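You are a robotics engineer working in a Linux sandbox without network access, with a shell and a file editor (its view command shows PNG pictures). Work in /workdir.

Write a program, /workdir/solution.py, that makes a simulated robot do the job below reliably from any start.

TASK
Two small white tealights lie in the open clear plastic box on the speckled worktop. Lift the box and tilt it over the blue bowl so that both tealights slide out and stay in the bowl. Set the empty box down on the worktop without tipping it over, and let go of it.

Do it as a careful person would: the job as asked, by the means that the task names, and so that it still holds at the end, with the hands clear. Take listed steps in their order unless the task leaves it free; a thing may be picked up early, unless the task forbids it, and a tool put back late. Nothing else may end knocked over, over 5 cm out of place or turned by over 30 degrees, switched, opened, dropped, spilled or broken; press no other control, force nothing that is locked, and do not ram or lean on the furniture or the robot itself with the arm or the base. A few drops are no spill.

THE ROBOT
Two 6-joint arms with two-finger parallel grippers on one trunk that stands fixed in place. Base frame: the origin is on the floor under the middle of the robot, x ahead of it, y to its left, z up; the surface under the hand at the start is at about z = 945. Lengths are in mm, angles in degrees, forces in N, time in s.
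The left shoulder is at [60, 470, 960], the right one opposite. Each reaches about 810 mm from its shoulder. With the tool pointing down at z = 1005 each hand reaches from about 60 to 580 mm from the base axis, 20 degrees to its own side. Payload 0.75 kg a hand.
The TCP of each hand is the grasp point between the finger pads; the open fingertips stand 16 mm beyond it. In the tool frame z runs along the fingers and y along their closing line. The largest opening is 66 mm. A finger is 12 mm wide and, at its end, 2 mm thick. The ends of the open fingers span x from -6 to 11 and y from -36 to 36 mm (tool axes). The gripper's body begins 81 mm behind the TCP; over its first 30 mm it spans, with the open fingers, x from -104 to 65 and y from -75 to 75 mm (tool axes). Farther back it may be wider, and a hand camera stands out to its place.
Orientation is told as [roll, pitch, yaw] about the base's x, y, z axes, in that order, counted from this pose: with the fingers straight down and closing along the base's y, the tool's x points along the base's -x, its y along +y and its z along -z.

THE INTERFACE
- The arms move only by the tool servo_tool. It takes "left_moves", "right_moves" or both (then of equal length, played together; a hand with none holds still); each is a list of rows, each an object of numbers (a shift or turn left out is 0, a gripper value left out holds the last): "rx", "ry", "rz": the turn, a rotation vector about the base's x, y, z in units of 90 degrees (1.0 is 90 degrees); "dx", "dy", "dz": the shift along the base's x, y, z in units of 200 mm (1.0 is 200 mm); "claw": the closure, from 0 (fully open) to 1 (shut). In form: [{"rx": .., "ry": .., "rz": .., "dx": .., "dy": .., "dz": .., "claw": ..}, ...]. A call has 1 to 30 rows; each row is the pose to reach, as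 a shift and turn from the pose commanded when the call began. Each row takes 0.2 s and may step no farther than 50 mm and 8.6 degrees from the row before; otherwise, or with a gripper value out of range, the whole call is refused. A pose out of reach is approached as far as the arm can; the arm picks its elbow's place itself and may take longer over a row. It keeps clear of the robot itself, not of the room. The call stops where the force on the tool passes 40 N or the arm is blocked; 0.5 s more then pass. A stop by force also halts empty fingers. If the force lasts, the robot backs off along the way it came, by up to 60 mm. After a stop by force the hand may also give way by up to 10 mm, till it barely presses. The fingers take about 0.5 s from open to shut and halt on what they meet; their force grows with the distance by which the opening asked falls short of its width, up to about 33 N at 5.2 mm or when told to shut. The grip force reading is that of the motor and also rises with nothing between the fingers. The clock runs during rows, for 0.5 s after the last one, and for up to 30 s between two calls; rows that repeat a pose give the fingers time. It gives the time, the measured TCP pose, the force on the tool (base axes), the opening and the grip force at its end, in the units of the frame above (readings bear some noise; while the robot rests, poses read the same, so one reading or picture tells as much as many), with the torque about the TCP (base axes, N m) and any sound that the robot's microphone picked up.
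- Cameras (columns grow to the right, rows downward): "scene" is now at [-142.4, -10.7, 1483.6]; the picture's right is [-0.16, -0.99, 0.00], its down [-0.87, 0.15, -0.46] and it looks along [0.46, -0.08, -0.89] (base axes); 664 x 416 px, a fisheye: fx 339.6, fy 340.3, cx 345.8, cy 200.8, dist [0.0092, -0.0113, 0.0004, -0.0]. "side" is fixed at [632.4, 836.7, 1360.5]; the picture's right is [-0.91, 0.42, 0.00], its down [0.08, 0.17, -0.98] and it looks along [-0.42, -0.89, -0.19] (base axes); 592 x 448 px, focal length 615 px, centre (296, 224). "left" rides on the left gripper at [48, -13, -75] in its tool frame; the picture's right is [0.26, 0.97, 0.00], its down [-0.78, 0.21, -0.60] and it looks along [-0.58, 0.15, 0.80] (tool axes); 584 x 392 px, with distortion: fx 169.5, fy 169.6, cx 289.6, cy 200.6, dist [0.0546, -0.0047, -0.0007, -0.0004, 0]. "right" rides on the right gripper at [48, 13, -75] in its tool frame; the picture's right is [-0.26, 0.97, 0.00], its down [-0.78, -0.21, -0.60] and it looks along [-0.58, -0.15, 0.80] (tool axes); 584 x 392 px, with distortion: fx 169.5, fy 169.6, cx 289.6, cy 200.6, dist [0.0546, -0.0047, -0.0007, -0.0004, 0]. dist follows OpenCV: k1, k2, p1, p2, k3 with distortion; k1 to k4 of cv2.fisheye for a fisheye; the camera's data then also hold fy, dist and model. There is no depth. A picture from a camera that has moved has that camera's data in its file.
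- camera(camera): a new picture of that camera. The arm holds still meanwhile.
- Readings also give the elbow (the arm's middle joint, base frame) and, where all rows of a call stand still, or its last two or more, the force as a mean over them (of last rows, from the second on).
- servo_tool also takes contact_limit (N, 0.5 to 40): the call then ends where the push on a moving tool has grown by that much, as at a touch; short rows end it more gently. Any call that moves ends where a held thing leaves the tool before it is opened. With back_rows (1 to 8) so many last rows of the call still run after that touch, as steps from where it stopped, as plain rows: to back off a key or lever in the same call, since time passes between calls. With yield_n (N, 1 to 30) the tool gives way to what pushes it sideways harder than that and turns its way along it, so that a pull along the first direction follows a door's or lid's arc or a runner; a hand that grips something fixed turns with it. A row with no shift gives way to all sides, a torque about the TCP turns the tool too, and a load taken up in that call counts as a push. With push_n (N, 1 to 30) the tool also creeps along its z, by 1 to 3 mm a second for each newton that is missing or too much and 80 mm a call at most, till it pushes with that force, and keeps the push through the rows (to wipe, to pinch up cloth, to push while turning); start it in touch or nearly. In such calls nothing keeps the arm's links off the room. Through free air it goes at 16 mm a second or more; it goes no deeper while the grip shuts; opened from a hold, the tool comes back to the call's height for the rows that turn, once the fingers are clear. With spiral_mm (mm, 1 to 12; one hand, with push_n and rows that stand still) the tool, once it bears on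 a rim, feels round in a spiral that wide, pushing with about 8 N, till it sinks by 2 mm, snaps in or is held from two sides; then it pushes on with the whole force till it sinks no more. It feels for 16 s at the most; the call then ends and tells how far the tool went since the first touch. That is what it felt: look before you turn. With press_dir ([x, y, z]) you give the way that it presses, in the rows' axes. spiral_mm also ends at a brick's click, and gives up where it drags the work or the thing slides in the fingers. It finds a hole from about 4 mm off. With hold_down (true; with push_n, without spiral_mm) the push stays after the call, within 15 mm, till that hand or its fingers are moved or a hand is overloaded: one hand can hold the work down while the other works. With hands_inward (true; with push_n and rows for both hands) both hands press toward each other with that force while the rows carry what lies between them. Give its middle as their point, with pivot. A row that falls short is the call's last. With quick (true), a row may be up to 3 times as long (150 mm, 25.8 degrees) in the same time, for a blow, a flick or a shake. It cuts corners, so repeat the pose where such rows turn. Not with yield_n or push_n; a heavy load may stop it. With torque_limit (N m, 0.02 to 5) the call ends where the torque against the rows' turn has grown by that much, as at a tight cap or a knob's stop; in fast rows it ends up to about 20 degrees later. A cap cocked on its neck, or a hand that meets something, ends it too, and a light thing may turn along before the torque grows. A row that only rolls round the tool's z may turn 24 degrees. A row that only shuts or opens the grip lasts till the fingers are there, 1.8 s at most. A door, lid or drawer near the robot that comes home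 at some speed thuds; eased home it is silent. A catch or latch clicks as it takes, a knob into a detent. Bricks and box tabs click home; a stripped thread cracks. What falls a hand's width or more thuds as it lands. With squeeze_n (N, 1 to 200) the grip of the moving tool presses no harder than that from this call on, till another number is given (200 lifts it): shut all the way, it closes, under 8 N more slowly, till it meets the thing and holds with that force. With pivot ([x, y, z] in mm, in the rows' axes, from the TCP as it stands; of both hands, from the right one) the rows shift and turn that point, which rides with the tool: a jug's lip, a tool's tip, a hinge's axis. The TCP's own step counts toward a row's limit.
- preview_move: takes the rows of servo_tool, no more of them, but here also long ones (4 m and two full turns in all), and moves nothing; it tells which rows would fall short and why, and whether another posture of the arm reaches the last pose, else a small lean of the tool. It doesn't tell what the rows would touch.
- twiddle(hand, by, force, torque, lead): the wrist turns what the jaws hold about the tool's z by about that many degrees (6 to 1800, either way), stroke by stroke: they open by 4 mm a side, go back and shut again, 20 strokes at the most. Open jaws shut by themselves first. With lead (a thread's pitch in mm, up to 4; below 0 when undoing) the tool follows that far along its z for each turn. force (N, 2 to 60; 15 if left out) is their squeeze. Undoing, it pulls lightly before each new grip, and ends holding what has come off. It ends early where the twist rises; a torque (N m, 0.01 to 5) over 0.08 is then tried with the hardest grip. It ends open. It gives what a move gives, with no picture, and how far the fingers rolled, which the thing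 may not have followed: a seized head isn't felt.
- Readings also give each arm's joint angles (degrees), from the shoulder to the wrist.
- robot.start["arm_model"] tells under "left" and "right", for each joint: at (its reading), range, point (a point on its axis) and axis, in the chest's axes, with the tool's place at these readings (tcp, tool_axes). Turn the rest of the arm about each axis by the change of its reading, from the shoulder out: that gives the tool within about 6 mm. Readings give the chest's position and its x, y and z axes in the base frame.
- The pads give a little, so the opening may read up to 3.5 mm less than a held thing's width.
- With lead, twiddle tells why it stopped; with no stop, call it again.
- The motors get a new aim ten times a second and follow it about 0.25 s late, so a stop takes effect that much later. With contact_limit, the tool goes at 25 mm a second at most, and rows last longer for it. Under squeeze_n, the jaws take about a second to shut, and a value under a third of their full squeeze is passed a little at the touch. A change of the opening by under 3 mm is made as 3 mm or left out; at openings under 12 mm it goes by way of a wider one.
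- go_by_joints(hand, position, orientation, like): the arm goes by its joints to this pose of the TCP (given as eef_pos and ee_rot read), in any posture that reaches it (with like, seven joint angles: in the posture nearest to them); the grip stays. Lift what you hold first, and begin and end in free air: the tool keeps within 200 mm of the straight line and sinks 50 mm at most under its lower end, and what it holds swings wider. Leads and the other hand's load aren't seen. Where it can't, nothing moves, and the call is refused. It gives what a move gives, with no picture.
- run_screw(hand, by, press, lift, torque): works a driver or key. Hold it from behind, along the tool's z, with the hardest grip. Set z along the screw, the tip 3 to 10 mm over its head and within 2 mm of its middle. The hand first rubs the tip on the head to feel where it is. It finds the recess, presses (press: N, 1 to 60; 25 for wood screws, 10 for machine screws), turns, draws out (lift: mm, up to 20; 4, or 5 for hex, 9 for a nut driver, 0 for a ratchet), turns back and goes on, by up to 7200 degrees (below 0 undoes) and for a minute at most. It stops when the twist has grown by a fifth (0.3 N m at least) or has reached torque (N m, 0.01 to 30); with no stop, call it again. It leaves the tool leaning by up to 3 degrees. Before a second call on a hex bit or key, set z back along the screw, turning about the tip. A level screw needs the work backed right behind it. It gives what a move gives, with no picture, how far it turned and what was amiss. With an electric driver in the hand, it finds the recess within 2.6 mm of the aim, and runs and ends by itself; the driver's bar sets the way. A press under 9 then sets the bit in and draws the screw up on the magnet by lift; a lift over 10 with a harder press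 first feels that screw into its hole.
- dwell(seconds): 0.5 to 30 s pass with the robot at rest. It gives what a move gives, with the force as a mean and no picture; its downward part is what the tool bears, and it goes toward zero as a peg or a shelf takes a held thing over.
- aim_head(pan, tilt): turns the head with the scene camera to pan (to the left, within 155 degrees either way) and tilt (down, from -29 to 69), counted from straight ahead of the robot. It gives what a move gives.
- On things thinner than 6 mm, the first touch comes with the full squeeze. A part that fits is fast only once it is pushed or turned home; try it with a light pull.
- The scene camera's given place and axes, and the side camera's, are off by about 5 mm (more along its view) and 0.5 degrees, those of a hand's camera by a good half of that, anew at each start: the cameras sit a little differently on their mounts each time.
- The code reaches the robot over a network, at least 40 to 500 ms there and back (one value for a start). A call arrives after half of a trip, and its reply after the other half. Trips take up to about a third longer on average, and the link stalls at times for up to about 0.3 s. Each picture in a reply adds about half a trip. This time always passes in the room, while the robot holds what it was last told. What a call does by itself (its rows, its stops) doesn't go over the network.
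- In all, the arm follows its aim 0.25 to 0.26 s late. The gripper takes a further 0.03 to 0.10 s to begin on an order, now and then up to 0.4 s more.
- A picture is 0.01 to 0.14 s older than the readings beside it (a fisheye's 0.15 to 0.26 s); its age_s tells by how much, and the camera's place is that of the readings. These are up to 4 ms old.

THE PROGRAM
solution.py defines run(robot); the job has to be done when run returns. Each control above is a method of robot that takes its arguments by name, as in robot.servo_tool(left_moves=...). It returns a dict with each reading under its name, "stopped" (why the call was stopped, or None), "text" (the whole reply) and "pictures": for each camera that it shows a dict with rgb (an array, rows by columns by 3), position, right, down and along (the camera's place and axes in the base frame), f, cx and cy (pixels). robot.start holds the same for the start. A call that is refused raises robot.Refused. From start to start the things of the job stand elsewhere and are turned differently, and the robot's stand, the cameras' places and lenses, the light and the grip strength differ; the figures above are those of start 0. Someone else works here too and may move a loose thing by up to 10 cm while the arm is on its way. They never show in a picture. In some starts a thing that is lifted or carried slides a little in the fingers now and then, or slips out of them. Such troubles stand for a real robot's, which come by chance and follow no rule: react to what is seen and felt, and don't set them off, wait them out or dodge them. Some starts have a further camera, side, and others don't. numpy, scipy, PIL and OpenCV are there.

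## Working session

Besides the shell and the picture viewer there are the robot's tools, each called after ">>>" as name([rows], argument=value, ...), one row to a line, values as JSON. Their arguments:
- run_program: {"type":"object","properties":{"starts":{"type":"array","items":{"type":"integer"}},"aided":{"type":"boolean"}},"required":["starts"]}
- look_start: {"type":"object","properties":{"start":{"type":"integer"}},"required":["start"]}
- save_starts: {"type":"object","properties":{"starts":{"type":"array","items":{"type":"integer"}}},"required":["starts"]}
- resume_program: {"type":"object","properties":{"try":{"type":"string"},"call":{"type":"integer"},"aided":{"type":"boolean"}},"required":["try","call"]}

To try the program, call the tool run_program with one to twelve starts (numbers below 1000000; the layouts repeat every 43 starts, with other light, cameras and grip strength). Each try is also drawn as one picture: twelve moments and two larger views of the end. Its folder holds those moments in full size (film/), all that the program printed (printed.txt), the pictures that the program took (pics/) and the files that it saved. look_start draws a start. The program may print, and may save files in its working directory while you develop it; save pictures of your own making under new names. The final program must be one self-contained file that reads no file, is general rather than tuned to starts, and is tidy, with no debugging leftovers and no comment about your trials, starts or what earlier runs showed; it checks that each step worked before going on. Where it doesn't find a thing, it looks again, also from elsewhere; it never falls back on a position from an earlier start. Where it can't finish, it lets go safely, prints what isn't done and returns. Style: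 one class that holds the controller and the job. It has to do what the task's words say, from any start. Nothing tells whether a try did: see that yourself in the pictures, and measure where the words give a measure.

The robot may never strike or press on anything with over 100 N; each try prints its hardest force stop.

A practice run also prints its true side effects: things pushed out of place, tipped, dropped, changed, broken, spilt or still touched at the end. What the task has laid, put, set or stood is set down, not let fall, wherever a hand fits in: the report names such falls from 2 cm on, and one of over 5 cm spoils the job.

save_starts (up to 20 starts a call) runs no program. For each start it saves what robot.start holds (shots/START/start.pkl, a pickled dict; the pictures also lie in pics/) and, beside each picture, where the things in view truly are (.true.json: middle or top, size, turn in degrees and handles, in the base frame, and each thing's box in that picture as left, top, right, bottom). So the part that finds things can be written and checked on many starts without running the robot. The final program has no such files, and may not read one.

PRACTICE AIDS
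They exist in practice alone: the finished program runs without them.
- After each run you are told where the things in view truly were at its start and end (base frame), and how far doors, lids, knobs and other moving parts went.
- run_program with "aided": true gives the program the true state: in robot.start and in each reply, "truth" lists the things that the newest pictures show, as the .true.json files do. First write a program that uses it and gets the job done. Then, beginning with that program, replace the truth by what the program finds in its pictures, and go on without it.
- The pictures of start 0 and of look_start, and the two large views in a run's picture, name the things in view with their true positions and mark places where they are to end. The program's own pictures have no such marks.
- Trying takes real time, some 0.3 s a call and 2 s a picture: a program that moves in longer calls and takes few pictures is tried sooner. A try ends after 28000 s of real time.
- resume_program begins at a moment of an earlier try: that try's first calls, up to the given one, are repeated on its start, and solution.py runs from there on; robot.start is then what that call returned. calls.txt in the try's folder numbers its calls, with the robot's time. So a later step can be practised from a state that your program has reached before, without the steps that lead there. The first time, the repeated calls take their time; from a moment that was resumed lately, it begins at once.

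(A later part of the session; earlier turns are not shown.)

```bash
cd /workdir; cat > summ.py <<'E'
import json,glob,pickle,os,sys
import numpy as np
def truth(s):
    T={}
    for f in glob.glob(f'shots/{s}/pics/*.true.json'):
        for t in json.load(open(f))['things']:
            T[(t['name'],tuple(t['centre']))]=t
    return list(T.values())
if __name__=='__main__':
  for s in sorted(int(x) for x in os.listdir('shots')):
    d=pickle.load(open(f'shots/{s}/start.pkl','rb'))
    T=truth(s)
    g=lambda n:[t for t in T if t['name']==n]
    b=g('food box')[0];w=g('cereal bowl')[0];k=g('back large ring knob')
    off=(k[0]['centre'][0]-290,k[0]['centre'][1]-145) if k else None
    sc=d['pictures']['scene'];h=d['pictures']['left']
    print(s,'box',b['centre'][:2],int(b['yaw'])%180,'tilt',b['tilt'],'bowl',w['centre'][:2],'off',off,'dist',int(np.hypot(b['centre'][0]-w['centre'][0],b['centre'][1]-w['centre'][1])),len(g('tealight')),'side' in d['pictures'],sc['f'],sc['rgb'].shape[:2],h['f'],h['rgb'].shape[:2], b['size'] if b['size']!=[162,90,61] else '')
E
python3 summ.py
```

```text
0 box [375.0, 2.0] 163 tilt 0 bowl [377.0, -178.0] off (0.0, 0.0) dist 180 2 True 339.6 (416, 664) 169.5 (392, 584) 
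1 box [405.0, 37.0] 146 tilt 0 bowl [418.0, -186.0] off (50.0, 0.0) dist 223 2 True 339.6 (416, 664) 169.5 (392, 584) 
2 box [558.0, 40.0] 171 tilt 0 bowl [457.0, -193.0] off (100.0, 0.0) dist 253 2 True 339.6 (416, 664) 169.5 (392, 584) 
3 box [490.0, 27.0] 0 tilt 0 bowl [402.0, -126.0] off (50.0, 0.0) dist 176 2 True 339.6 (416, 664) 169.5 (392, 584) 
4 box [436.0, 34.0] 171 tilt 0 bowl [520.0, -185.0] off (50.0, 0.0) dist 234 2 True 339.6 (416, 664) 169.5 (392, 584) 
5 box [477.0, -10.0] 108 tilt 1 bowl [476.0, -225.0] off None dist 215 2 True 339.6 (416, 664) 169.5 (392, 584) 
6 box [471.0, 36.0] 46 tilt 0 bowl [561.0, -169.0] off (100.0, 0.0) dist 223 2 True 339.6 (416, 664) 169.5 (392, 584) 
7 box [369.0, 0.0] 2 tilt 0 bowl [416.0, -206.0] off None dist 211 2 True 339.6 (416, 664) 169.5 (392, 584) 
8 box [533.0, 37.0] 49 tilt 0 bowl [502.0, -161.0] off None dist 200 2 True 339.6 (416, 664) 169.5 (392, 584) 
9 box [501.0, -44.0] 17 tilt 0 bowl [521.0, -230.0] off None dist 187 2 True 339.6 (416, 664) 169.5 (392, 584) 
10 box [497.0, 14.0] 4 tilt 0 bowl [578.0, -243.0] off None dist 269 2 True 339.6 (416, 664) 169.5 (392, 584) 
11 box [372.0, 19.0] 90 tilt 0 bowl [464.0, -184.0] off (0.0, 0.0) dist 222 2 True 339.6 (416, 664) 169.5 (392, 584) 
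12 box [463.0, 38.0] 120 tilt 0 bowl [514.0, -175.0] off (50.0, 0.0) dist 219 2 True 339.6 (416, 664) 169.5 (392, 584) 
13 box [504.0, 25.0] 86 tilt 0 bowl [600.0, -174.0] off None dist 220 2 True 339.6 (416, 664) 169.5 (392, 584) 
14 box [397.0, 14.0] 178 tilt 0 bowl [415.0, -166.0] off (50.0, 0.0) dist 180 2 True 339.6 (416, 664) 169.5 (392, 584) 
15 box [431.0, 13.0] 156 tilt 0 bowl [521.0, -169.0] off (50.0, 0.0) dist 203 2 True 339.6 (416, 664) 169.5 (392, 584) 
16 box [445.0, 42.0] 171 tilt 0 bowl [410.0, -143.0] off (50.0, 0.0) dist 188 2 True 339.6 (416, 664) 169.5 (392, 584) 
17 box [442.0, 26.0] 151 tilt 0 bowl [497.0, -178.0] off (50.0, 0.0) dist 211 2 True 339.6 (416, 664) 169.5 (392, 584) 
18 box [463.0, -16.0] 134 tilt 0 bowl [447.0, -219.0] off None dist 203 2 True 339.6 (416, 664) 169.5 (392, 584) 
19 box [426.0, 17.0] 159 tilt 0 bowl [508.0, -173.0] off (50.0, 0.0) dist 206 2 True 339.6 (416, 664) 169.5 (392, 584) 
20 box [431.0, 65.0] 175 tilt 0 bowl [438.0, -171.0] off (50.0, 0.0) dist 236 2 True 339.6 (416, 664) 169.5 (392, 584) 
21 box [478.0, 19.0] 134 tilt 0 bowl [555.0, -181.0] off (100.0, 0.0) dist 214 2 True 339.6 (416, 664) 169.5 (392, 584) 
22 box [482.0, 6.0] 3 tilt 0 bowl [512.0, -161.0] off (50.0, 0.0) dist 169 2 True 339.6 (416, 664) 169.5 (392, 584) 
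23 box [357.0, -30.0] 60 tilt 0 bowl [393.0, -229.0] off None dist 202 2 True 339.6 (416, 664) 169.5 (392, 584) 
24 box [573.0, 2.0] 122 tilt 0 bowl [560.0, -200.0] off None dist 202 2 True 339.6 (416, 664) 169.5 (392, 584) 
25 box [448.0, 35.0] 168 tilt 0 bowl [441.0, -156.0] off (0.0, 0.0) dist 191 2 True 339.6 (416, 664) 169.5 (392, 584) 
26 box [478.0, -14.0] 103 tilt 0 bowl [460.0, -200.0] off (50.0, 0.0) dist 186 2 True 339.6 (416, 664) 169.5 (392, 584) 
27 box [578.0, 29.0] 120 tilt 0 bowl [493.0, -250.0] off None dist 291 2 True 339.6 (416, 664) 169.5 (392, 584) 
28 box [485.0, 7.0] 26 tilt 0 bowl [486.0, -177.0] off (100.0, 0.0) dist 184 2 True 339.6 (416, 664) 169.5 (392, 584) 
29 box [447.0, -1.0] 138 tilt 0 bowl [441.0, -184.0] off (0.0, 0.0) dist 183 2 True 339.6 (416, 664) 169.5 (392, 584) 
30 box [374.0, -46.0] 157 tilt 0 bowl [462.0, -224.0] off None dist 198 2 True 339.6 (416, 664) 169.5 (392, 584) 
31 box [567.0, 37.0] 97 tilt 1 bowl [548.0, -176.0] off None dist 213 2 True 339.6 (416, 664) 169.5 (392, 584) 
32 box [529.0, 2.0] 77 tilt 0 bowl [560.0, -200.0] off None dist 204 2 True 339.6 (416, 664) 169.5 (392, 584) 
33 box [447.0, 39.0] 39 tilt 0 bowl [435.0, -197.0] off (50.0, 0.0) dist 236 2 True 339.6 (416, 664) 169.5 (392, 584) 
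34 box [540.0, -66.0] 98 tilt 0 bowl [503.0, -295.0] off None dist 231 2 True 339.6 (416, 664) 169.5 (392, 584) 
35 box [458.0, -27.0] 3 tilt 0 bowl [496.0, -196.0] off (50.0, 0.0) dist 173 2 True 339.6 (416, 664) 169.5 (392, 584) 
36 box [450.0, 30.0] 101 tilt 0 bowl [434.0, -174.0] off (0.0, 0.0) dist 204 2 True 339.6 (416, 664) 169.5 (392, 584) 
37 box [435.0, 15.0] 5 tilt 0 bowl [493.0, -166.0] off (50.0, 0.0) dist 190 2 True 339.6 (416, 664) 169.5 (392, 584) 
38 box [551.0, 24.0] 50 tilt 0 bowl [620.0, -172.0] off None dist 207 2 True 339.6 (416, 664) 169.5 (392, 584) 
39 box [554.0, -58.0] 1 tilt 0 bowl [510.0, -200.0] off (100.0, 0.0) dist 148 2 True 339.6 (416, 664) 169.5 (392, 584) 
40 box [365.0, -15.0] 121 tilt 0 bowl [410.0, -200.0] off (0.0, 0.0) dist 190 2 True 339.6 (416, 664) 169.5 (392, 584) 
41 box [459.0, 34.0] 134 tilt 0 bowl [417.0, -190.0] off (50.0, 0.0) dist 227 2 True 339.6 (416, 664) 169.5 (392, 584) 
42 box [479.0, 18.0] 23 tilt 0 bowl [407.0, -167.0] off (50.0, 0.0) dist 198 2 True 339.6 (416, 664) 169.5 (392, 584) 
43 box [375.0, 2.0] 163 tilt 0 bowl [377.0, -178.0] off (0.0, 0.0) dist 180 2 True 339.6 (416, 664) 169.5 (392, 584) 
44 box [405.0, 37.0] 146 tilt 0 bowl [418.0, -186.0] off (50.0, 0.0) dist 223 2 True 339.6 (416, 664) 169.5 (392, 584) 
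45 box [558.0, 40.0] 171 tilt 0 bowl [457.0, -193.0] off (100.0, 0.0) dist 253 2 True 339.6 (416, 664) 169.5 (392, 584) 
46 box [490.0, 27.0] 0 tilt 0 bowl [402.0, -126.0] off (50.0, 0.0) dist 176 2 True 339.6 (416, 664) 169.5 (392, 584) 
47 box [436.0, 34.0] 171 tilt 0 bowl [520.0, -185.0] off (50.0, 0.0) dist 234 2 True 339.6 (416, 664) 169.5 (392, 584) 
48 box [477.0, -10.0] 108 tilt 1 bowl [476.0, -225.0] off None dist 215 2 True 339.6 (416, 664) 169.5 (392, 584) 
49 box [471.0, 36.0] 46 tilt 0 bowl [561.0, -169.0] off (100.0, 0.0) dist 223 2 True 339.6 (416, 664) 169.5 (392, 584) 
50 box [369.0, 0.0] 2 tilt 0 bowl [416.0, -206.0] off None dist 211 2 True 339.6 (416, 664) 169.5 (392, 584) 
51 box [533.0, 37.0] 49 tilt 0 bowl [502.0, -161.0] off None dist 200 2 True 339.6 (416, 664) 169.5 (392, 584) 
52 box [501.0, -44.0] 17 tilt 0 bowl [521.0, -230.0] off None dist 187 2 True 339.6 (416, 664) 169.5 (392, 584) 
53 box [497.0, 14.0] 4 tilt 0 bowl [578.0, -243.0] off None dist 269 2 True 339.6 (416, 664) 169.5 (392, 584) 
54 box [372.0, 19.0] 90 tilt 0 bowl [464.0, -184.0] off (0.0, 0.0) dist 222 2 True 339.6 (416, 664) 169.5 (392, 584) 
55 box [463.0, 38.0] 120 tilt 0 bowl [514.0, -175.0] off (50.0, 0.0) dist 219 2 True 339.6 (416, 664) 169.5 (392, 584) 
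56 box [504.0, 25.0] 86 tilt 0 bowl [600.0, -174.0] off None dist 220 2 True 339.6 (416, 664) 169.5 (392, 584) 
57 box [397.0, 14.0] 178 tilt 0 bowl [415.0, -166.0] off (50.0, 0.0) dist 180 2 True 339.6 (416, 664) 169.5 (392, 584) 
58 box [431.0, 13.0] 156 tilt 0 bowl [521.0, -169.0] off (50.0, 0.0) dist 203 2 True 339.6 (416, 664) 169.5 (392, 584) 
59 box [445.0, 42.0] 171 tilt 0 bowl [410.0, -143.0] off (50.0, 0.0) dist 188 2 True 339.6 (416, 664) 169.5 (392, 584) 
```

```bash
cd /workdir; cat > crops.py <<'E'
import pickle,sys,cv2,numpy as np,json
cam=sys.argv[1]; ss=[int(x) for x in sys.argv[3:]]
ims=[]
for s in ss:
    d=pickle.load(open(f'shots/{s}/start.pkl','rb'))
    im=d['pictures'][cam]['rgb'][...,::-1].copy()
    T=json.load(open(f'shots/{s}/pics/000_{cam}.true.json'))['things']
    b=[t for t in T if t['name']=='food box']
    if not b: continue
    b=b[0]['box']; cx=(b[0]+b[2])//2; cy=(b[1]+b[3])//2
    im=np.pad(im,((100,100),(100,100),(0,0)))
    c=im[cy+100-55:cy+100+55,cx+100-55:cx+100+55]
    c=cv2.resize(c,None,fx=4,fy=4,interpolation=cv2.INTER_CUBIC)
    cv2.putText(c,str(s),(5,20),0,0.7,(0,255,0),2)
    ims.append(c)
while len(ims)%4: ims.append(ims[0]*0)
cv2.imwrite(sys.argv[2],np.vstack([np.hstack(ims[i:i+4]) for i in range(0,len(ims),4)]))
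E
python3 crops.py scene v/m1.png 0 1 2 3 4 5 6 7 8 9 10 11
```

```text
(no output)
```

View /workdir/v/m1.png

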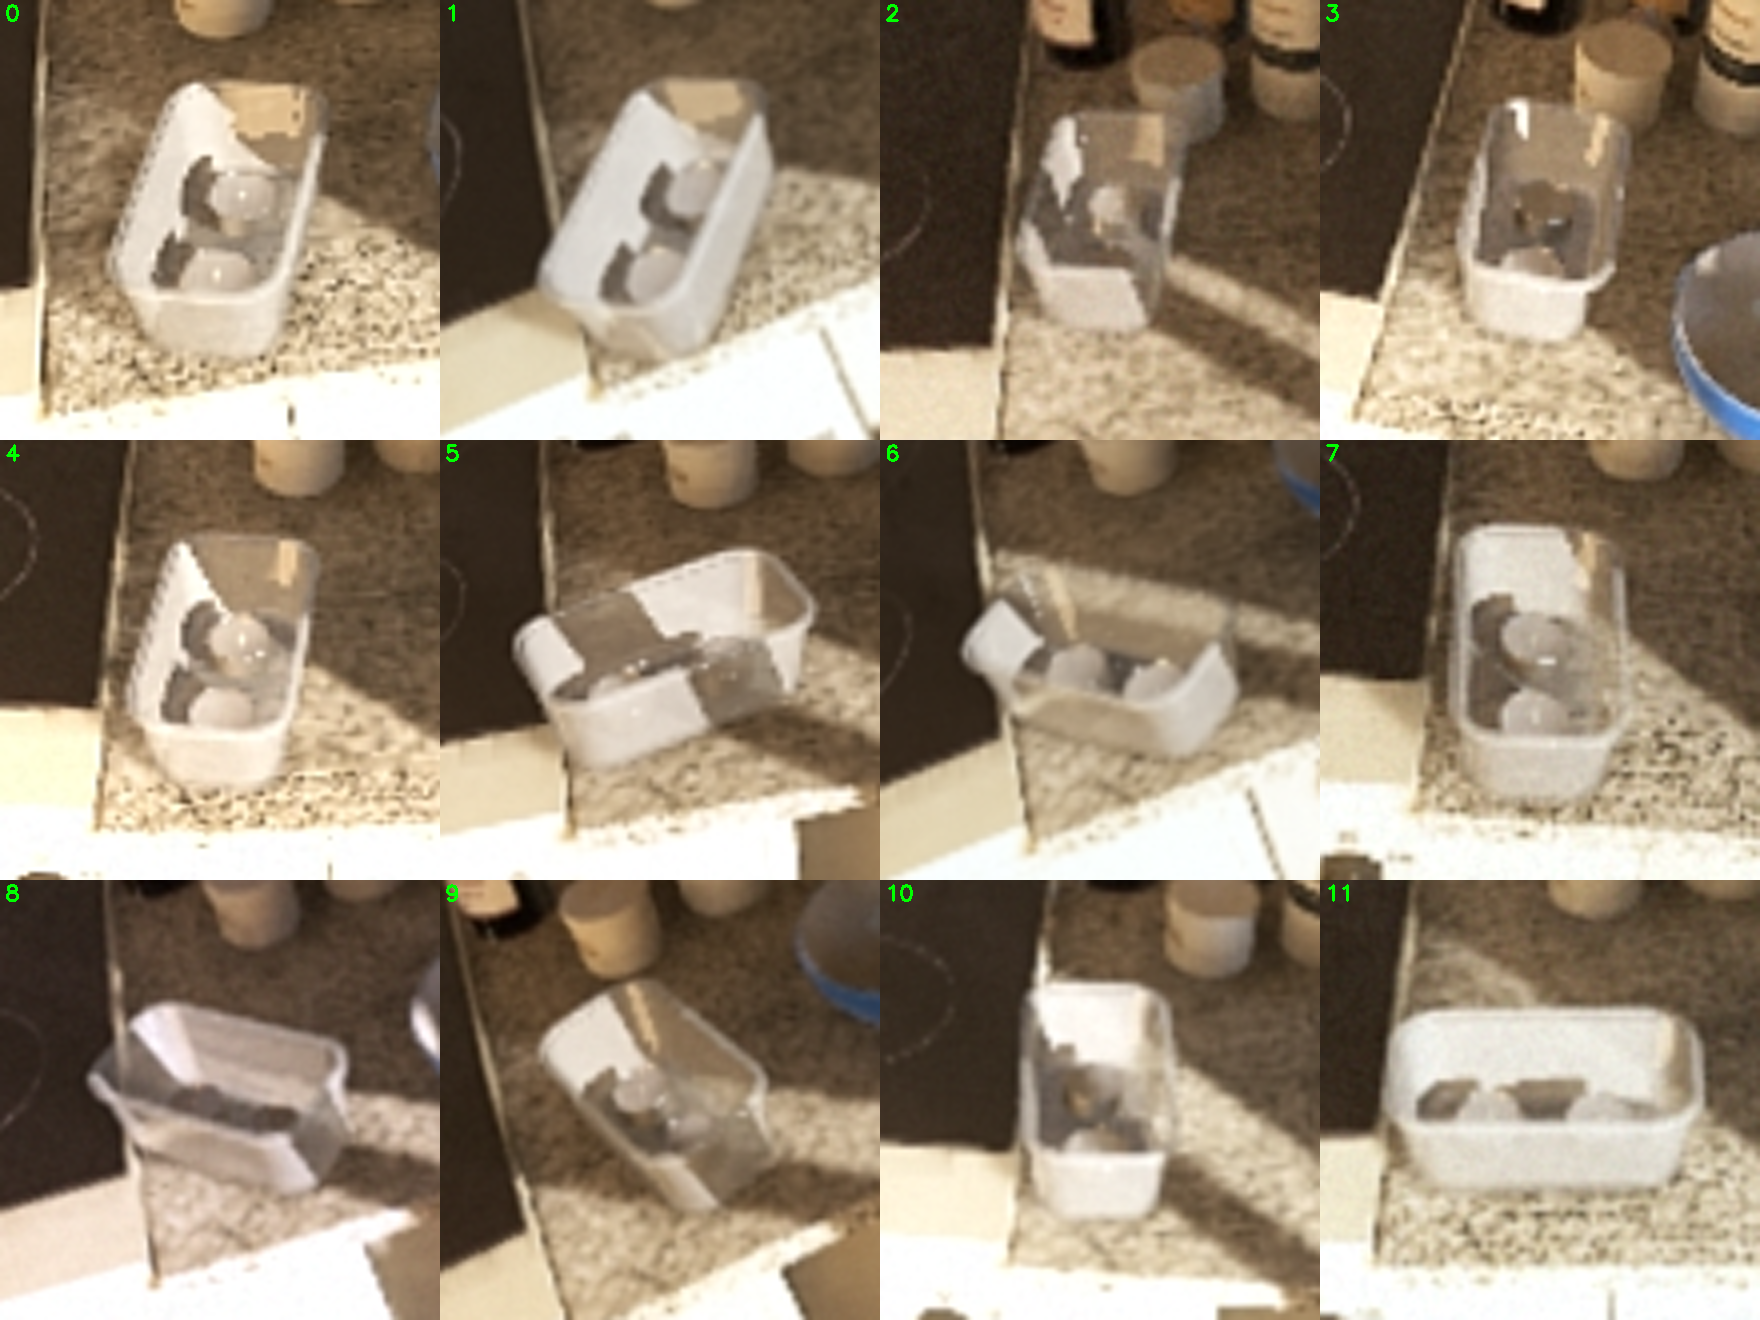

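```bash
cd /workdir; cat > lib.py <<'E'
import json,glob,pickle,os
import numpy as np, cv2
from scipy.spatial.transform import Rotation as Rot
def truth(s):
    T={}
    for f in glob.glob(f'shots/{s}/pics/*.true.json'):
        for t in json.load(open(f))['things']:
            T[(t['name'],tuple(t['centre']))]=t
    return list(T.values())
def get(T,n): return [t for t in T if t['name']==n]
def start(s): return pickle.load(open(f'shots/{s}/start.pkl','rb'))
def camR(p):
    M=np.array([p['right'],p['down'],p['along']],float)
    u,_,vt=np.linalg.svd(M); return u@vt
def proj_c(p,C):
    fx=p['f'];fy=p.get('fy',fx);d=p.get('dist')
    if p.get('model')=='fisheye':
        r=np.hypot(C[...,0],C[...,1])+1e-9; th=np.arctan2(r,C[...,2]); t2=th*th
        s=th*(1+t2*(d[0]+t2*(d[1]+t2*(d[2]+t2*d[3]))))/r
        x=C[...,0]*s;y=C[...,1]*s
    else:
        z=np.maximum(C[...,2],1e-3);x=C[...,0]/z;y=C[...,1]/z
        if d is not None:
            r2=np.minimum(x*x+y*y,7); k=1+r2*(d[0]+r2*(d[1]+r2*d[4]))
            x,y=x*k+2*d[2]*x*y+d[3]*(r2+2*x*x),y*k+d[2]*(r2+2*y*y)+2*d[3]*x*y
    return np.stack([fx*x+p['cx'],fy*y+p['cy']],-1)
def proj(p,P):
    return proj_c(p,(np.asarray(P,float)-np.asarray(p['position']))@camR(p).T)
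def ray(p,uv):
    uv=np.asarray(uv,float).reshape(-1,1,2);K=np.array([[p['f'],0,p['cx']],[0,p.get('fy',p['f']),p['cy']],[0,0,1]])
    if p.get('model')=='fisheye': n=cv2.fisheye.undistortPoints(uv,K,np.array(p['dist'],float))
    else: n=cv2.undistortPointsIter(uv,K,np.array(p.get('dist',[0]*5),float),None,None,(3,50,1e-9))
    n=n.reshape(-1,2);d=np.c_[n,np.ones(len(n))]@camR(p)
    return d/np.linalg.norm(d,axis=1,keepdims=True)
def onplane(p,uv,z):
    d=ray(p,uv);o=np.asarray(p['position']);return o+d*((z-o[2])/d[:,2:3])
def topview(p,z,x0,x1,y0,y1,res=1.0):
    X,Y=np.meshgrid(np.arange(x1,x0,-res),np.arange(y1,y0,-res),indexing='ij')
    uv=proj(p,np.stack([X,Y,X*0+z],-1)).astype(np.float32)
    return cv2.remap(p['rgb'],uv[...,0],uv[...,1],cv2.INTER_CUBIC)
def grid(ims,n):
    h=max(i.shape[0] for i in ims);w=max(i.shape[1] for i in ims)
    ims=[np.pad(i,((0,h-i.shape[0]),(0,w-i.shape[1]),(0,0))) for i in ims]
    while len(ims)%n: ims.append(ims[0]*0)
    return np.vstack([np.hstack(ims[i:i+n]) for i in range(0,len(ims),n)])
def save(path,rgb): cv2.imwrite(path,np.ascontiguousarray(rgb[...,::-1]))
E
cat > t1.py <<'E'
from lib import *
ims=[]
for s in (25,3):
    d=start(s);p=d['pictures']['scene']
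    im=topview(p,945,200,1000,-750,250,1.0)
    for x in range(200,1000,100):
        cv2.line(im,(0,1000-x),(1000,1000-x),(0,255,0),1);cv2.putText(im,str(x),(0,1000-x-3),0,.5,(0,255,0))
    for y in range(-700,250,100):
        cv2.line(im,(250-y,0),(250-y,800),(0,255,0),1);cv2.putText(im,str(y),(250-y+3,790),0,.5,(0,255,0))
    ims.append(im)
save('v/m1.png',grid(ims,2))
d=start(25);im=d['pictures']['side']['rgb']
im=(255*(im/255.)**0.6).astype(np.uint8)
save('v/m2.png',cv2.resize(im,None,fx=2.5,fy=2.5,interpolation=cv2.INTER_CUBIC))
print({k:v for k,v in d['pictures']['side'].items() if k!='rgb'})
E
python3 t1.py
```

```text
{'position': array([ -81.8,  717. , 1545.3]), 'right': array([-0.8203, -0.5719,  0.    ]), 'down': array([-0.2404,  0.3448, -0.9074]), 'along': array([ 0.5189, -0.7443, -0.4203]), 'f': 571.0, 'cx': 296.0, 'cy': 224.0, 'age_s': 0.097}
```

View /workdir/v/m1.png

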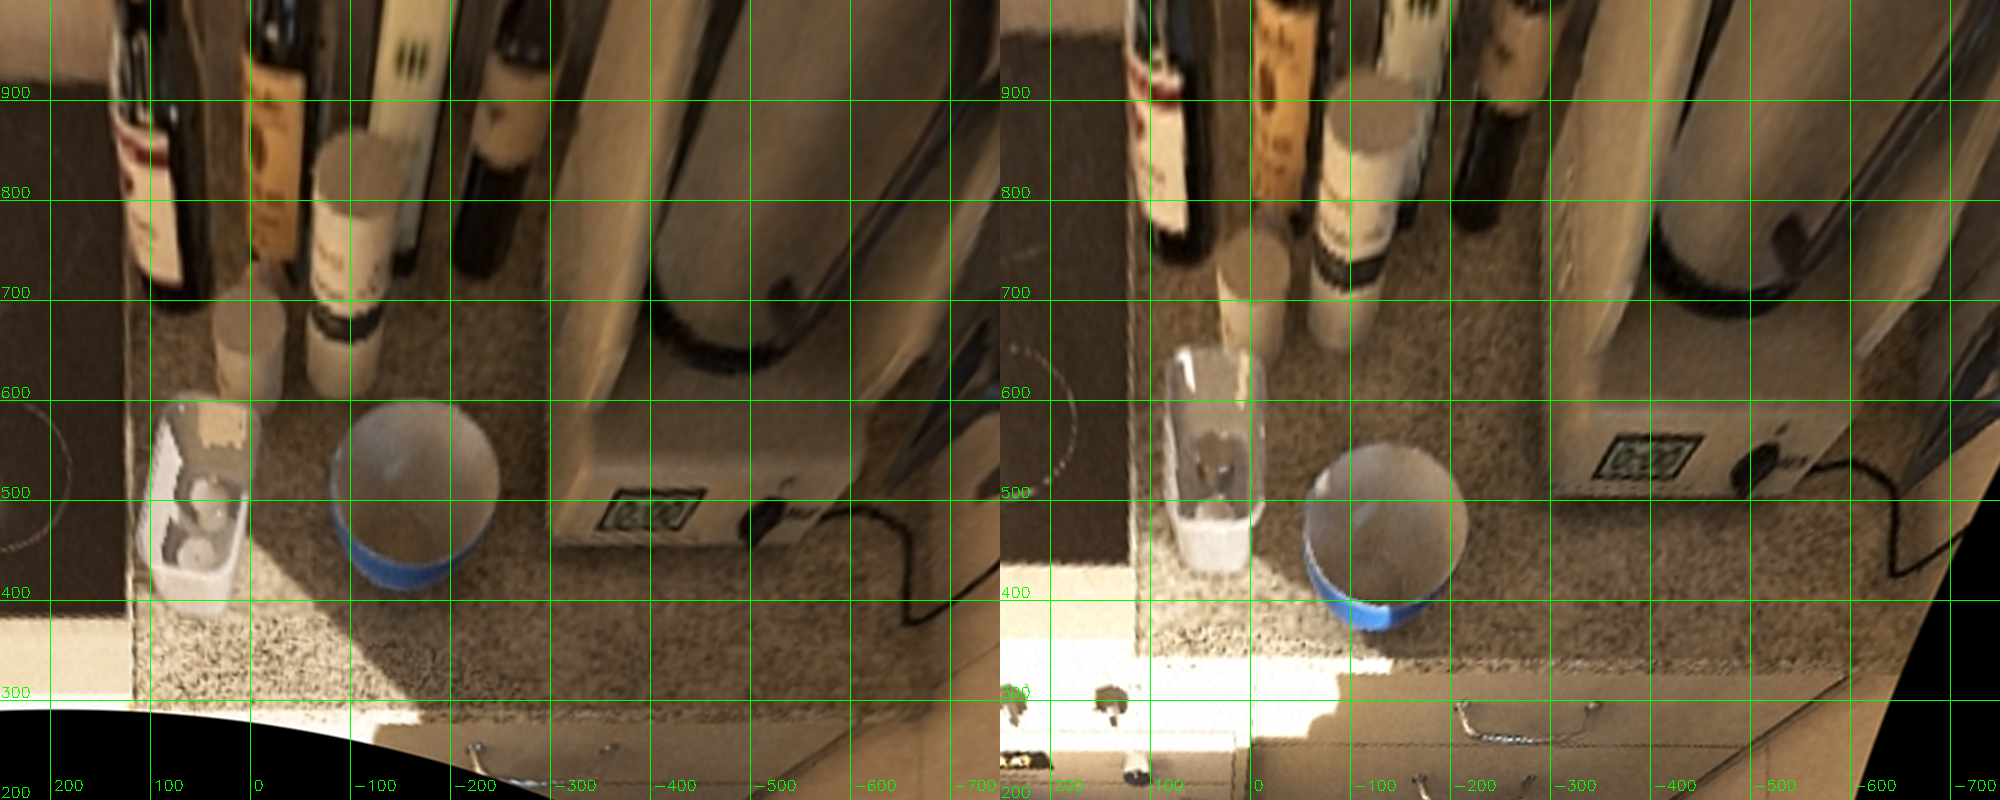

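View /workdir/v/m2.png

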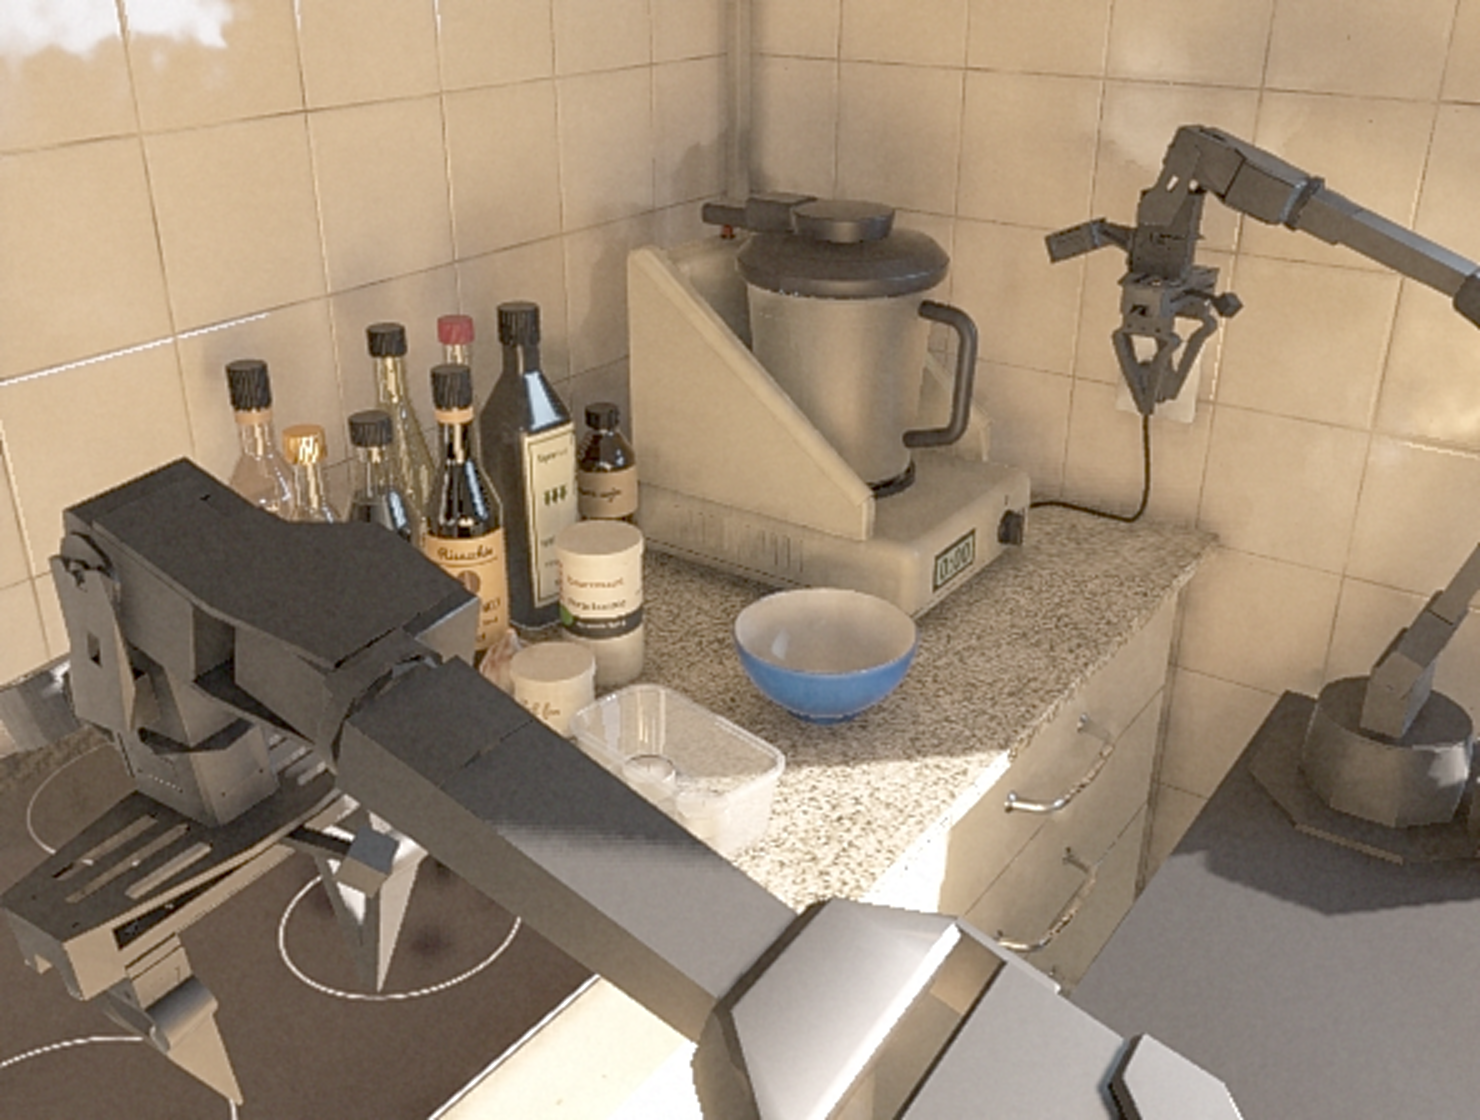

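```bash
cd /workdir; cat > kin.py <<'E'
import numpy as np
from scipy.spatial.transform import Rotation as Rot
DOWN=np.diag([-1.,1,-1])
def rot(axis,deg): 
    a=np.asarray(axis,float); return Rot.from_rotvec(np.radians(deg)*a/np.linalg.norm(a)).as_matrix()
def Rz(d): return rot([0,0,1],d)
def pose(R,p):
    T=np.eye(4);T[:3,:3]=R;T[:3,3]=p;return T
def read_pose(r,h='right'):
    return pose(Rot.from_euler('xyz',r[h+'_ee_rot'],degrees=True).as_matrix()@DOWN,r[h+'_eef_pos'])
L1,L2,L3=305.9,300.,200.
def ik(T,side=-1):
    """T (...,4,4) -> q (...,6) with q5>=0, slack mm"""
    R=T[...,:3,:3];W=T[...,:3,3]-L3*R[...,:,2]-np.array([60,470*side,960])
    q1=np.arctan2(W[...,1],W[...,0]);r=np.hypot(W[...,0],W[...,1]);D=np.hypot(r,W[...,2])
    bend=np.arccos(np.clip((D*D-L1*L1-L2*L2)/(2*L1*L2),-1,1))
    up=np.arctan2(r,W[...,2])-np.arctan2(L2*np.sin(bend),L1+L2*np.cos(bend))
    a=up+bend-np.pi/2
    c1,s1,ca,sa=np.cos(q1),np.sin(q1),np.cos(a),np.sin(a)
    fx=np.stack([c1*ca,s1*ca,-sa],-1);fy=np.stack([-s1,c1,0*c1],-1);fz=np.cross(fx,fy)
    F=np.stack([fx,fy,fz],-2)
    M=F@np.stack([R[...,:,2],R[...,:,1],-R[...,:,0]],-1)
    q5=np.arccos(np.clip(M[...,0,0],-1,1));q4=np.arctan2(M[...,1,0],-M[...,2,0]);q6=np.arctan2(M[...,0,1],M[...,0,2])
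    off=np.arctan2(60,300)
    return np.degrees(np.stack([q1,up-off,bend+off,q4,q5,q6],-1)),L1+L2-D
def interp(A,B,mm=25,deg=6):
    rv=Rot.from_matrix(B[:3,:3]@A[:3,:3].T).as_rotvec();d=B[:3,3]-A[:3,3]
    n=max(1,int(np.ceil(max(np.linalg.norm(d)/mm,np.degrees(np.linalg.norm(rv))/deg))))
    return [pose(Rot.from_rotvec(rv*i/n).as_matrix()@A[:3,:3],A[:3,3]+d*i/n) for i in range(1,n+1)]
E
cat > expl.py <<'E'
import numpy as np,pickle
from kin import *
class X:
    def __init__(s,robot):
        s.r=robot;s.last=robot.start;s.log=[robot.start];s.h='right'
    def T(s): return read_pose(s.last,s.h)
    def note(s,r,tag=''):
        s.last=r;h=s.h
        print(tag,'t',r['time_s'],r[h+'_eef_pos'],r[h+'_ee_rot'],'F',r[h+'_force'],'op',r[h+'_opening'],r[h+'_finger_force'],'q',r[h+'_joint angles'],r['stopped'],list(r['pictures']))
    def path(s,Ts,claw=None,tag='',**kw):
        A=s.T()
        for i in range(0,len(Ts),30):
            rows=[]
            for T in Ts[i:i+30]:
                rv=Rot.from_matrix(T[:3,:3]@A[:3,:3].T).as_rotvec()/(np.pi/2);d=(T[:3,3]-A[:3,3])/200
                row=dict(zip(('rx','ry','rz','dx','dy','dz'),map(float,[*rv,*d])))
                if claw is not None: row['claw']=claw
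                rows.append(row)
            A=T
            s.note(s.r.servo_tool(**{s.h+'_moves':rows},**kw),tag)
            if s.last['stopped']: break
    def go(s,B,claw=None,fix=1,mm=25,deg=6,tag='',**kw):
        s.path(interp(s.T(),B,mm,deg),claw,tag,**kw)
        for _ in range(fix): s.path(interp(s.T(),B,mm,deg),claw,tag+' fix',**kw)
    def grip(s,claw,**kw): s.note(s.r.servo_tool(**{s.h+'_moves':[{'claw':claw}]*3},**kw),'grip')
    def snap(s,*cams):
        for c in cams:
            r=s.r.camera(camera=c);s.log.append(r);s.last=r if s.h+'_eef_pos' in r else s.last
        return r
    def dump(s): pickle.dump([dict(x) for x in s.log],open('log.pkl','wb'))
def thing(r,n): 
    T=r['truth']; T=T['things'] if isinstance(T,dict) else T
    return [t for t in T if t['name']==n]
E
cat > solution.py <<'E'
import sys; sys.path.insert(0,'/workdir')
from expl import *
def run(robot):
    x=X(robot)
    print(ik(x.T()))
    b=thing(robot.start,'food box')[0];c=np.array(b['centre']);yaw=b['yaw']
    print(robot.aim_head(pan=-5,tilt=45)['text'])
    print(x.snap('scene')['text'])
    w=Rz(yaw)[:,0]; rad=c-[60,-470,0]
    if w@rad<0: w=-w
    n=np.cross([0,0,1],w)
    t=np.radians(50)
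    z=np.array([0,0,-np.cos(t)])+np.sin(t)*w
    R=np.stack([np.cross(n,z),n,z],1)
    p=c-n*38;p[2]=990
    G=pose(R,p)
    print(ik(G))
    x.go(pose(x.T()[:3,:3],[280,-350,1180]),fix=0)
    x.go(pose(R,p-z*100+[0,0,40]),claw=0)
    print(x.last['text'])
    x.snap('right','scene','side')
    x.go(pose(R,p-z*60))
    x.snap('right','scene','side')
    x.go(pose(R,p),claw=0.25)
    x.snap('right','scene','side')
    x.grip(1)
    x.snap('right','scene','side')
    x.go(pose(R,p+[0,0,80]))
    r=x.snap('right','scene','side')
    print(thing(r,'food box'))
    x.dump()
E
```

```text
(no output)
```

>>> run_program(starts=[6], aided=true)

```text
start 6: the program ran to its end; ended at 17 s after 27 calls; force stops 0; side effects: food box is still touched; picture: runs/004_start6/film.png
truly, at the start (base frame, mm): food box middle [471.0, 36.0, 975.0], turned 46.0 degrees; cereal bowl middle [561.0, -169.0, 979.0], turned -81.0 degrees; tealight middle [450.0, 14.0, 957.0], turned -44.0 degrees; tealight middle [492.0, 58.0, 957.0], turned -44.0 degrees; jug mixer plug middle [470.0, -678.0, 1100.0], turned -180.0 degrees; mixer dial middle [529.0, -480.0, 989.0], turned to 0.0 degrees (shut 0.0, open 90.0); front large ring knob middle [390.0, 490.0, 872.0], turned to 0.0 degrees (shut 0.0, open 150.0); front small ring knob middle [390.0, 375.0, 872.0], turned to 0.0 degrees (shut 0.0, open 150.0); jug mixer cord middle [523.0, -634.0, 972.0]; back small ring knob middle [390.0, 260.0, 872.0], turned to 0.0 degrees (shut 0.0, open 150.0); mixer jug middle [668.0, -420.0, 1129.0], turned -90.0 degrees; oven mode dial middle [384.0, 472.0, 755.0], turned to 0.0 degrees (shut 0.0, open 270.0); mixer lid middle [720.0, -420.0, 1260.0], turned -90.0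 degrees; back large ring knob middle [390.0, 145.0, 872.0], turned to 0.0 degrees (shut 0.0, open 150.0)
truly, at the end (base frame, mm): food box middle [478.0, 30.0, 1048.0], turned 44.0 degrees; cereal bowl middle [561.0, -169.0, 979.0], turned -81.0 degrees; tealight middle [458.0, 8.0, 1030.0], turned -45.0 degrees; tealight middle [500.0, 50.0, 1030.0], turned -46.0 degrees; salt pot lid middle [703.0, -10.0, 994.0], turned -162.0 degrees; salt pot middle [703.0, -10.0, 970.0], turned -162.0 degrees; bicarbonate lid middle [728.0, -100.0, 1061.0], turned -162.0 degrees; bicarbonate tub middle [728.0, -100.0, 1004.0], turned -162.0 degrees; back large ring knob middle [390.0, 145.0, 872.0], turned to 0.0 degrees (shut 0.0, open 150.0); garlic bulb middle [762.0, -25.0, 973.0], turned -90.0 degrees; front large ring knob middle [390.0, 490.0, 872.0], turned to 0.0 degrees (shut 0.0, open 150.0); wine vinegar bottle middle [804.0, 60.0, 1071.0], turned -159.0 degrees; front small ring knob middle [390.0, 375.0, 872.0], turned to 0.0 degrees (shut 0.0, open 150.0); walnut oil bottle middle [822.0, -40.0, 1075.0], turned -134.0 degrees; wine vinegar bottle cap middle [804.0, 60.0, 1191.0], turned -159.0 degrees; back small ring knob middle [390.0, 260.0, 872.0], turned to 0.0 degrees (shut 0.0, open 150.0)
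truly, parts that move: mixer dial turns from 0 (shut) to 90 (open) degrees: 0 at the start, 0 to 0 on the way, 0 at the end; front large ring knob turns from 0 (shut) to 150 (open) degrees: 0 at the start, 0 to 0 on the way, 0 at the end; front small ring knob turns from 0 (shut) to 150 (open) degrees: 0 at the start, 0 to 0 on the way, 0 at the end; back small ring knob turns from 0 (shut) to 150 (open) degrees: 0 at the start, 0 to 0 on the way, 0 at the end; oven mode dial turns from 0 (shut) to 270 (open) degrees: 0 at the start, 0 to 0 on the way, 0 at the end; back large ring knob turns from 0 (shut) to 150 (open) degrees: 0 at the start, 0 to 0 on the way, 0 at the end; oven temperature dial turns from 0 (shut) to 260 (open) degrees: 0 at the start, 0 to 0 on the way, 0 at the end
-0.1, 960.0]
chest axes: [[1.0, 0.0, 0.0], [0.0, 1.0, 0.0], [0.0, 0.0, 1.0]]
head pan, tilt: [-5.0, 45.0]
taken
(array([48.0597213 , 30.67012985, 72.59587659, -3.50147801, 26.79528466,
        4.45058812]), np.float64(84.59920130962246))
 t 2.9 [278.2, -351.4, 1180.9] [0.0, 0.4, -0.2] F [-8.4, -4.5, -13.4] op 66.0 0.1 q [28.4, -16.3, 0.0, 83.6, 0.2, 113.1, 28.6] None []
 t 6.5 [443.5, -47.5, 1085.5] [0.1, -48.8, 45.5] F [-10.6, -13.8, -6.6] op 66.0 0.0 q [48.5, 12.2, 0.0, 82.3, -3.6, 36.8, 4.8] None []
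 fix t 7.3 [444.9, -42.3, 1095.0] [-0.4, -50.3, 46.8] F [-10.7, -10.6, -4.9] op 66.0 0.0 q [48.7, 12.4, 0.0, 81.1, -3.1, 36.3, 3.7] None []
time_s: 7.3
left_eef_pos: [300.4, 470.1, 1157.6]
left_ee_rot: [0.1, 0.5, 0.1]
left_force: [-0.5, 1.4, 0.3]
left_wrist_torque: [-0.09, -0.04, -0.03]
left_opening: 66.0
left_finger_force: 0.1
left_joint angles: [0.1, -19.2, 0.0, 90.9, -0.1, 108.9, 0.1]
left_elbow: [18.1, 470.1, 1262.9]
right_eef_pos: [444.9, -42.3, 1095.0]
right_ee_rot: [-0.4, -50.3, 46.8]
right_force: [-10.7, -10.6, -4.9]
right_wrist_torque: [-0.3, 0.17, -0.04]
right_opening: 66.0
right_finger_force: 0.0
right_joint angles: [48.7, 12.4, 0.0, 81.1, -3.1, 36.3, 3.7]
right_elbow: [140.9, -378.0, 1240.0]
right joints allow a turn about the tool's z of: [170.0, -180.0]
chest position: [-0.0, -0.1, 960.0]
chest axes: [[1.0, 0.0, 0.0], [0.0, 1.0, 0.0], [0.0, 0.0, 1.0]]
head pan, tilt: [-5.0, 45.0]
 t 8.8 [466.9, -22.5, 1035.4] [0.0, -51.3, 46.1] F [2.3, 2.4, 6.7] op 66.0 0.0 q [48.3, 19.4, 0.0, 82.6, -3.7, 26.8, 4.6] None []
 fix t 9.6 [467.4, -23.8, 1028.2] [0.3, -50.1, 45.7] F [-2.6, -1.1, 3.3] op 66.0 0.1 q [48.1, 19.9, 0.0, 82.6, -3.4, 27.4, 4.5] None []
 t 11.1 [494.7, 5.9, 981.5] [0.0, -48.5, 46.0] F [-13.4, -16.0, -1.6] op 50.0 0.1 q [48.1, 30.7, 0.0, 73.6, -3.5, 27.3, 4.4] None []
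 fix t 11.9 [499.9, 10.3, 989.3] [-0.6, -49.9, 46.5] F [-15.3, -16.3, -2.3] op 50.0 0.0 q [48.1, 31.2, 0.0, 71.8, -4.0, 27.2, 4.6] None []
grip t 13.8 [500.1, 12.7, 992.3] [1.1, -50.6, 44.6] F [-7.1, -10.3, 0.8] op 4.2 32.6 q [48.1, 31.2, 0.0, 71.5, -3.6, 26.7, 5.5] None []
 t 15.4 [501.5, 11.7, 1041.4] [-1.5, -47.4, 47.6] F [-4.0, -3.9, -9.8] op 3.2 33.0 q [48.1, 31.3, 0.0, 60.4, -2.9, 41.0, 2.6] None []
 fix t 16.3 [500.1, 10.7, 1066.8] [-0.4, -49.5, 46.4] F [1.9, 1.5, -6.8] op 3.2 33.7 q [48.0, 29.6, 0.0, 59.4, -2.4, 41.6, 2.8] None []
[{'name': 'food box', 'centre': [478.0, 30.0, 1048.0], 'size': [162.0, 90.0, 61.0], 'yaw': 44.0, 'tilt': 7, 'foot_top_z': [1011.0, 1084.0]}]
```

```bash
cd /workdir; ls runs/004_start6 runs/004_start6/pics | head -80; cat runs/004_start6/calls.txt | cut -c1-150 | head -8; cat > t2.py <<'E'
from lib import *
import sys
L=pickle.load(open(sys.argv[1]+'/log.pkl','rb'))
ims=[r['pictures']['right']['rgb'] for r in L[1:] if 'right' in r['pictures']]
save('v/m1.png',grid([cv2.resize(i,None,fx=1.6,fy=1.6,interpolation=cv2.INTER_CUBIC) for i in ims[:4]],2))
print(L[2].keys())
E
python3 t2.py runs/004_start6
```

```text
runs/004_start6:
calls.txt
film
film.png
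log.pkl
pics
printed.txt
solution.py

runs/004_start6/pics:
000_left.json
000_left.png
000_right.json
000_right.png
000_scene.json
000_scene.png
000_side.json
000_side.png
002_scene.json
002_scene.png
007_right.json
007_right.png
008_scene.json
008_scene.png
009_side.json
009_side.png
012_right.json
012_right.png
013_scene.json
013_scene.png
014_side.json
014_side.png
017_right.json
017_right.png
018_scene.json
018_scene.png
019_side.json
019_side.png
021_right.json
021_right.png
022_scene.json
022_scene.png
023_side.json
023_side.png
026_right.json
026_right.png
027_scene.json
027_scene.png
028_side.json
028_side.png
1 1.3 s aim_head
2 1.4 s camera
3 2.9 s servo_tool
4 6.5 s servo_tool
5 7.3 s servo_tool
6 7.3 s camera
7 7.4 s camera
8 7.5 s camera
dict_keys(['stopped', 'text', 'taken', 'truth', 'pictures'])
```

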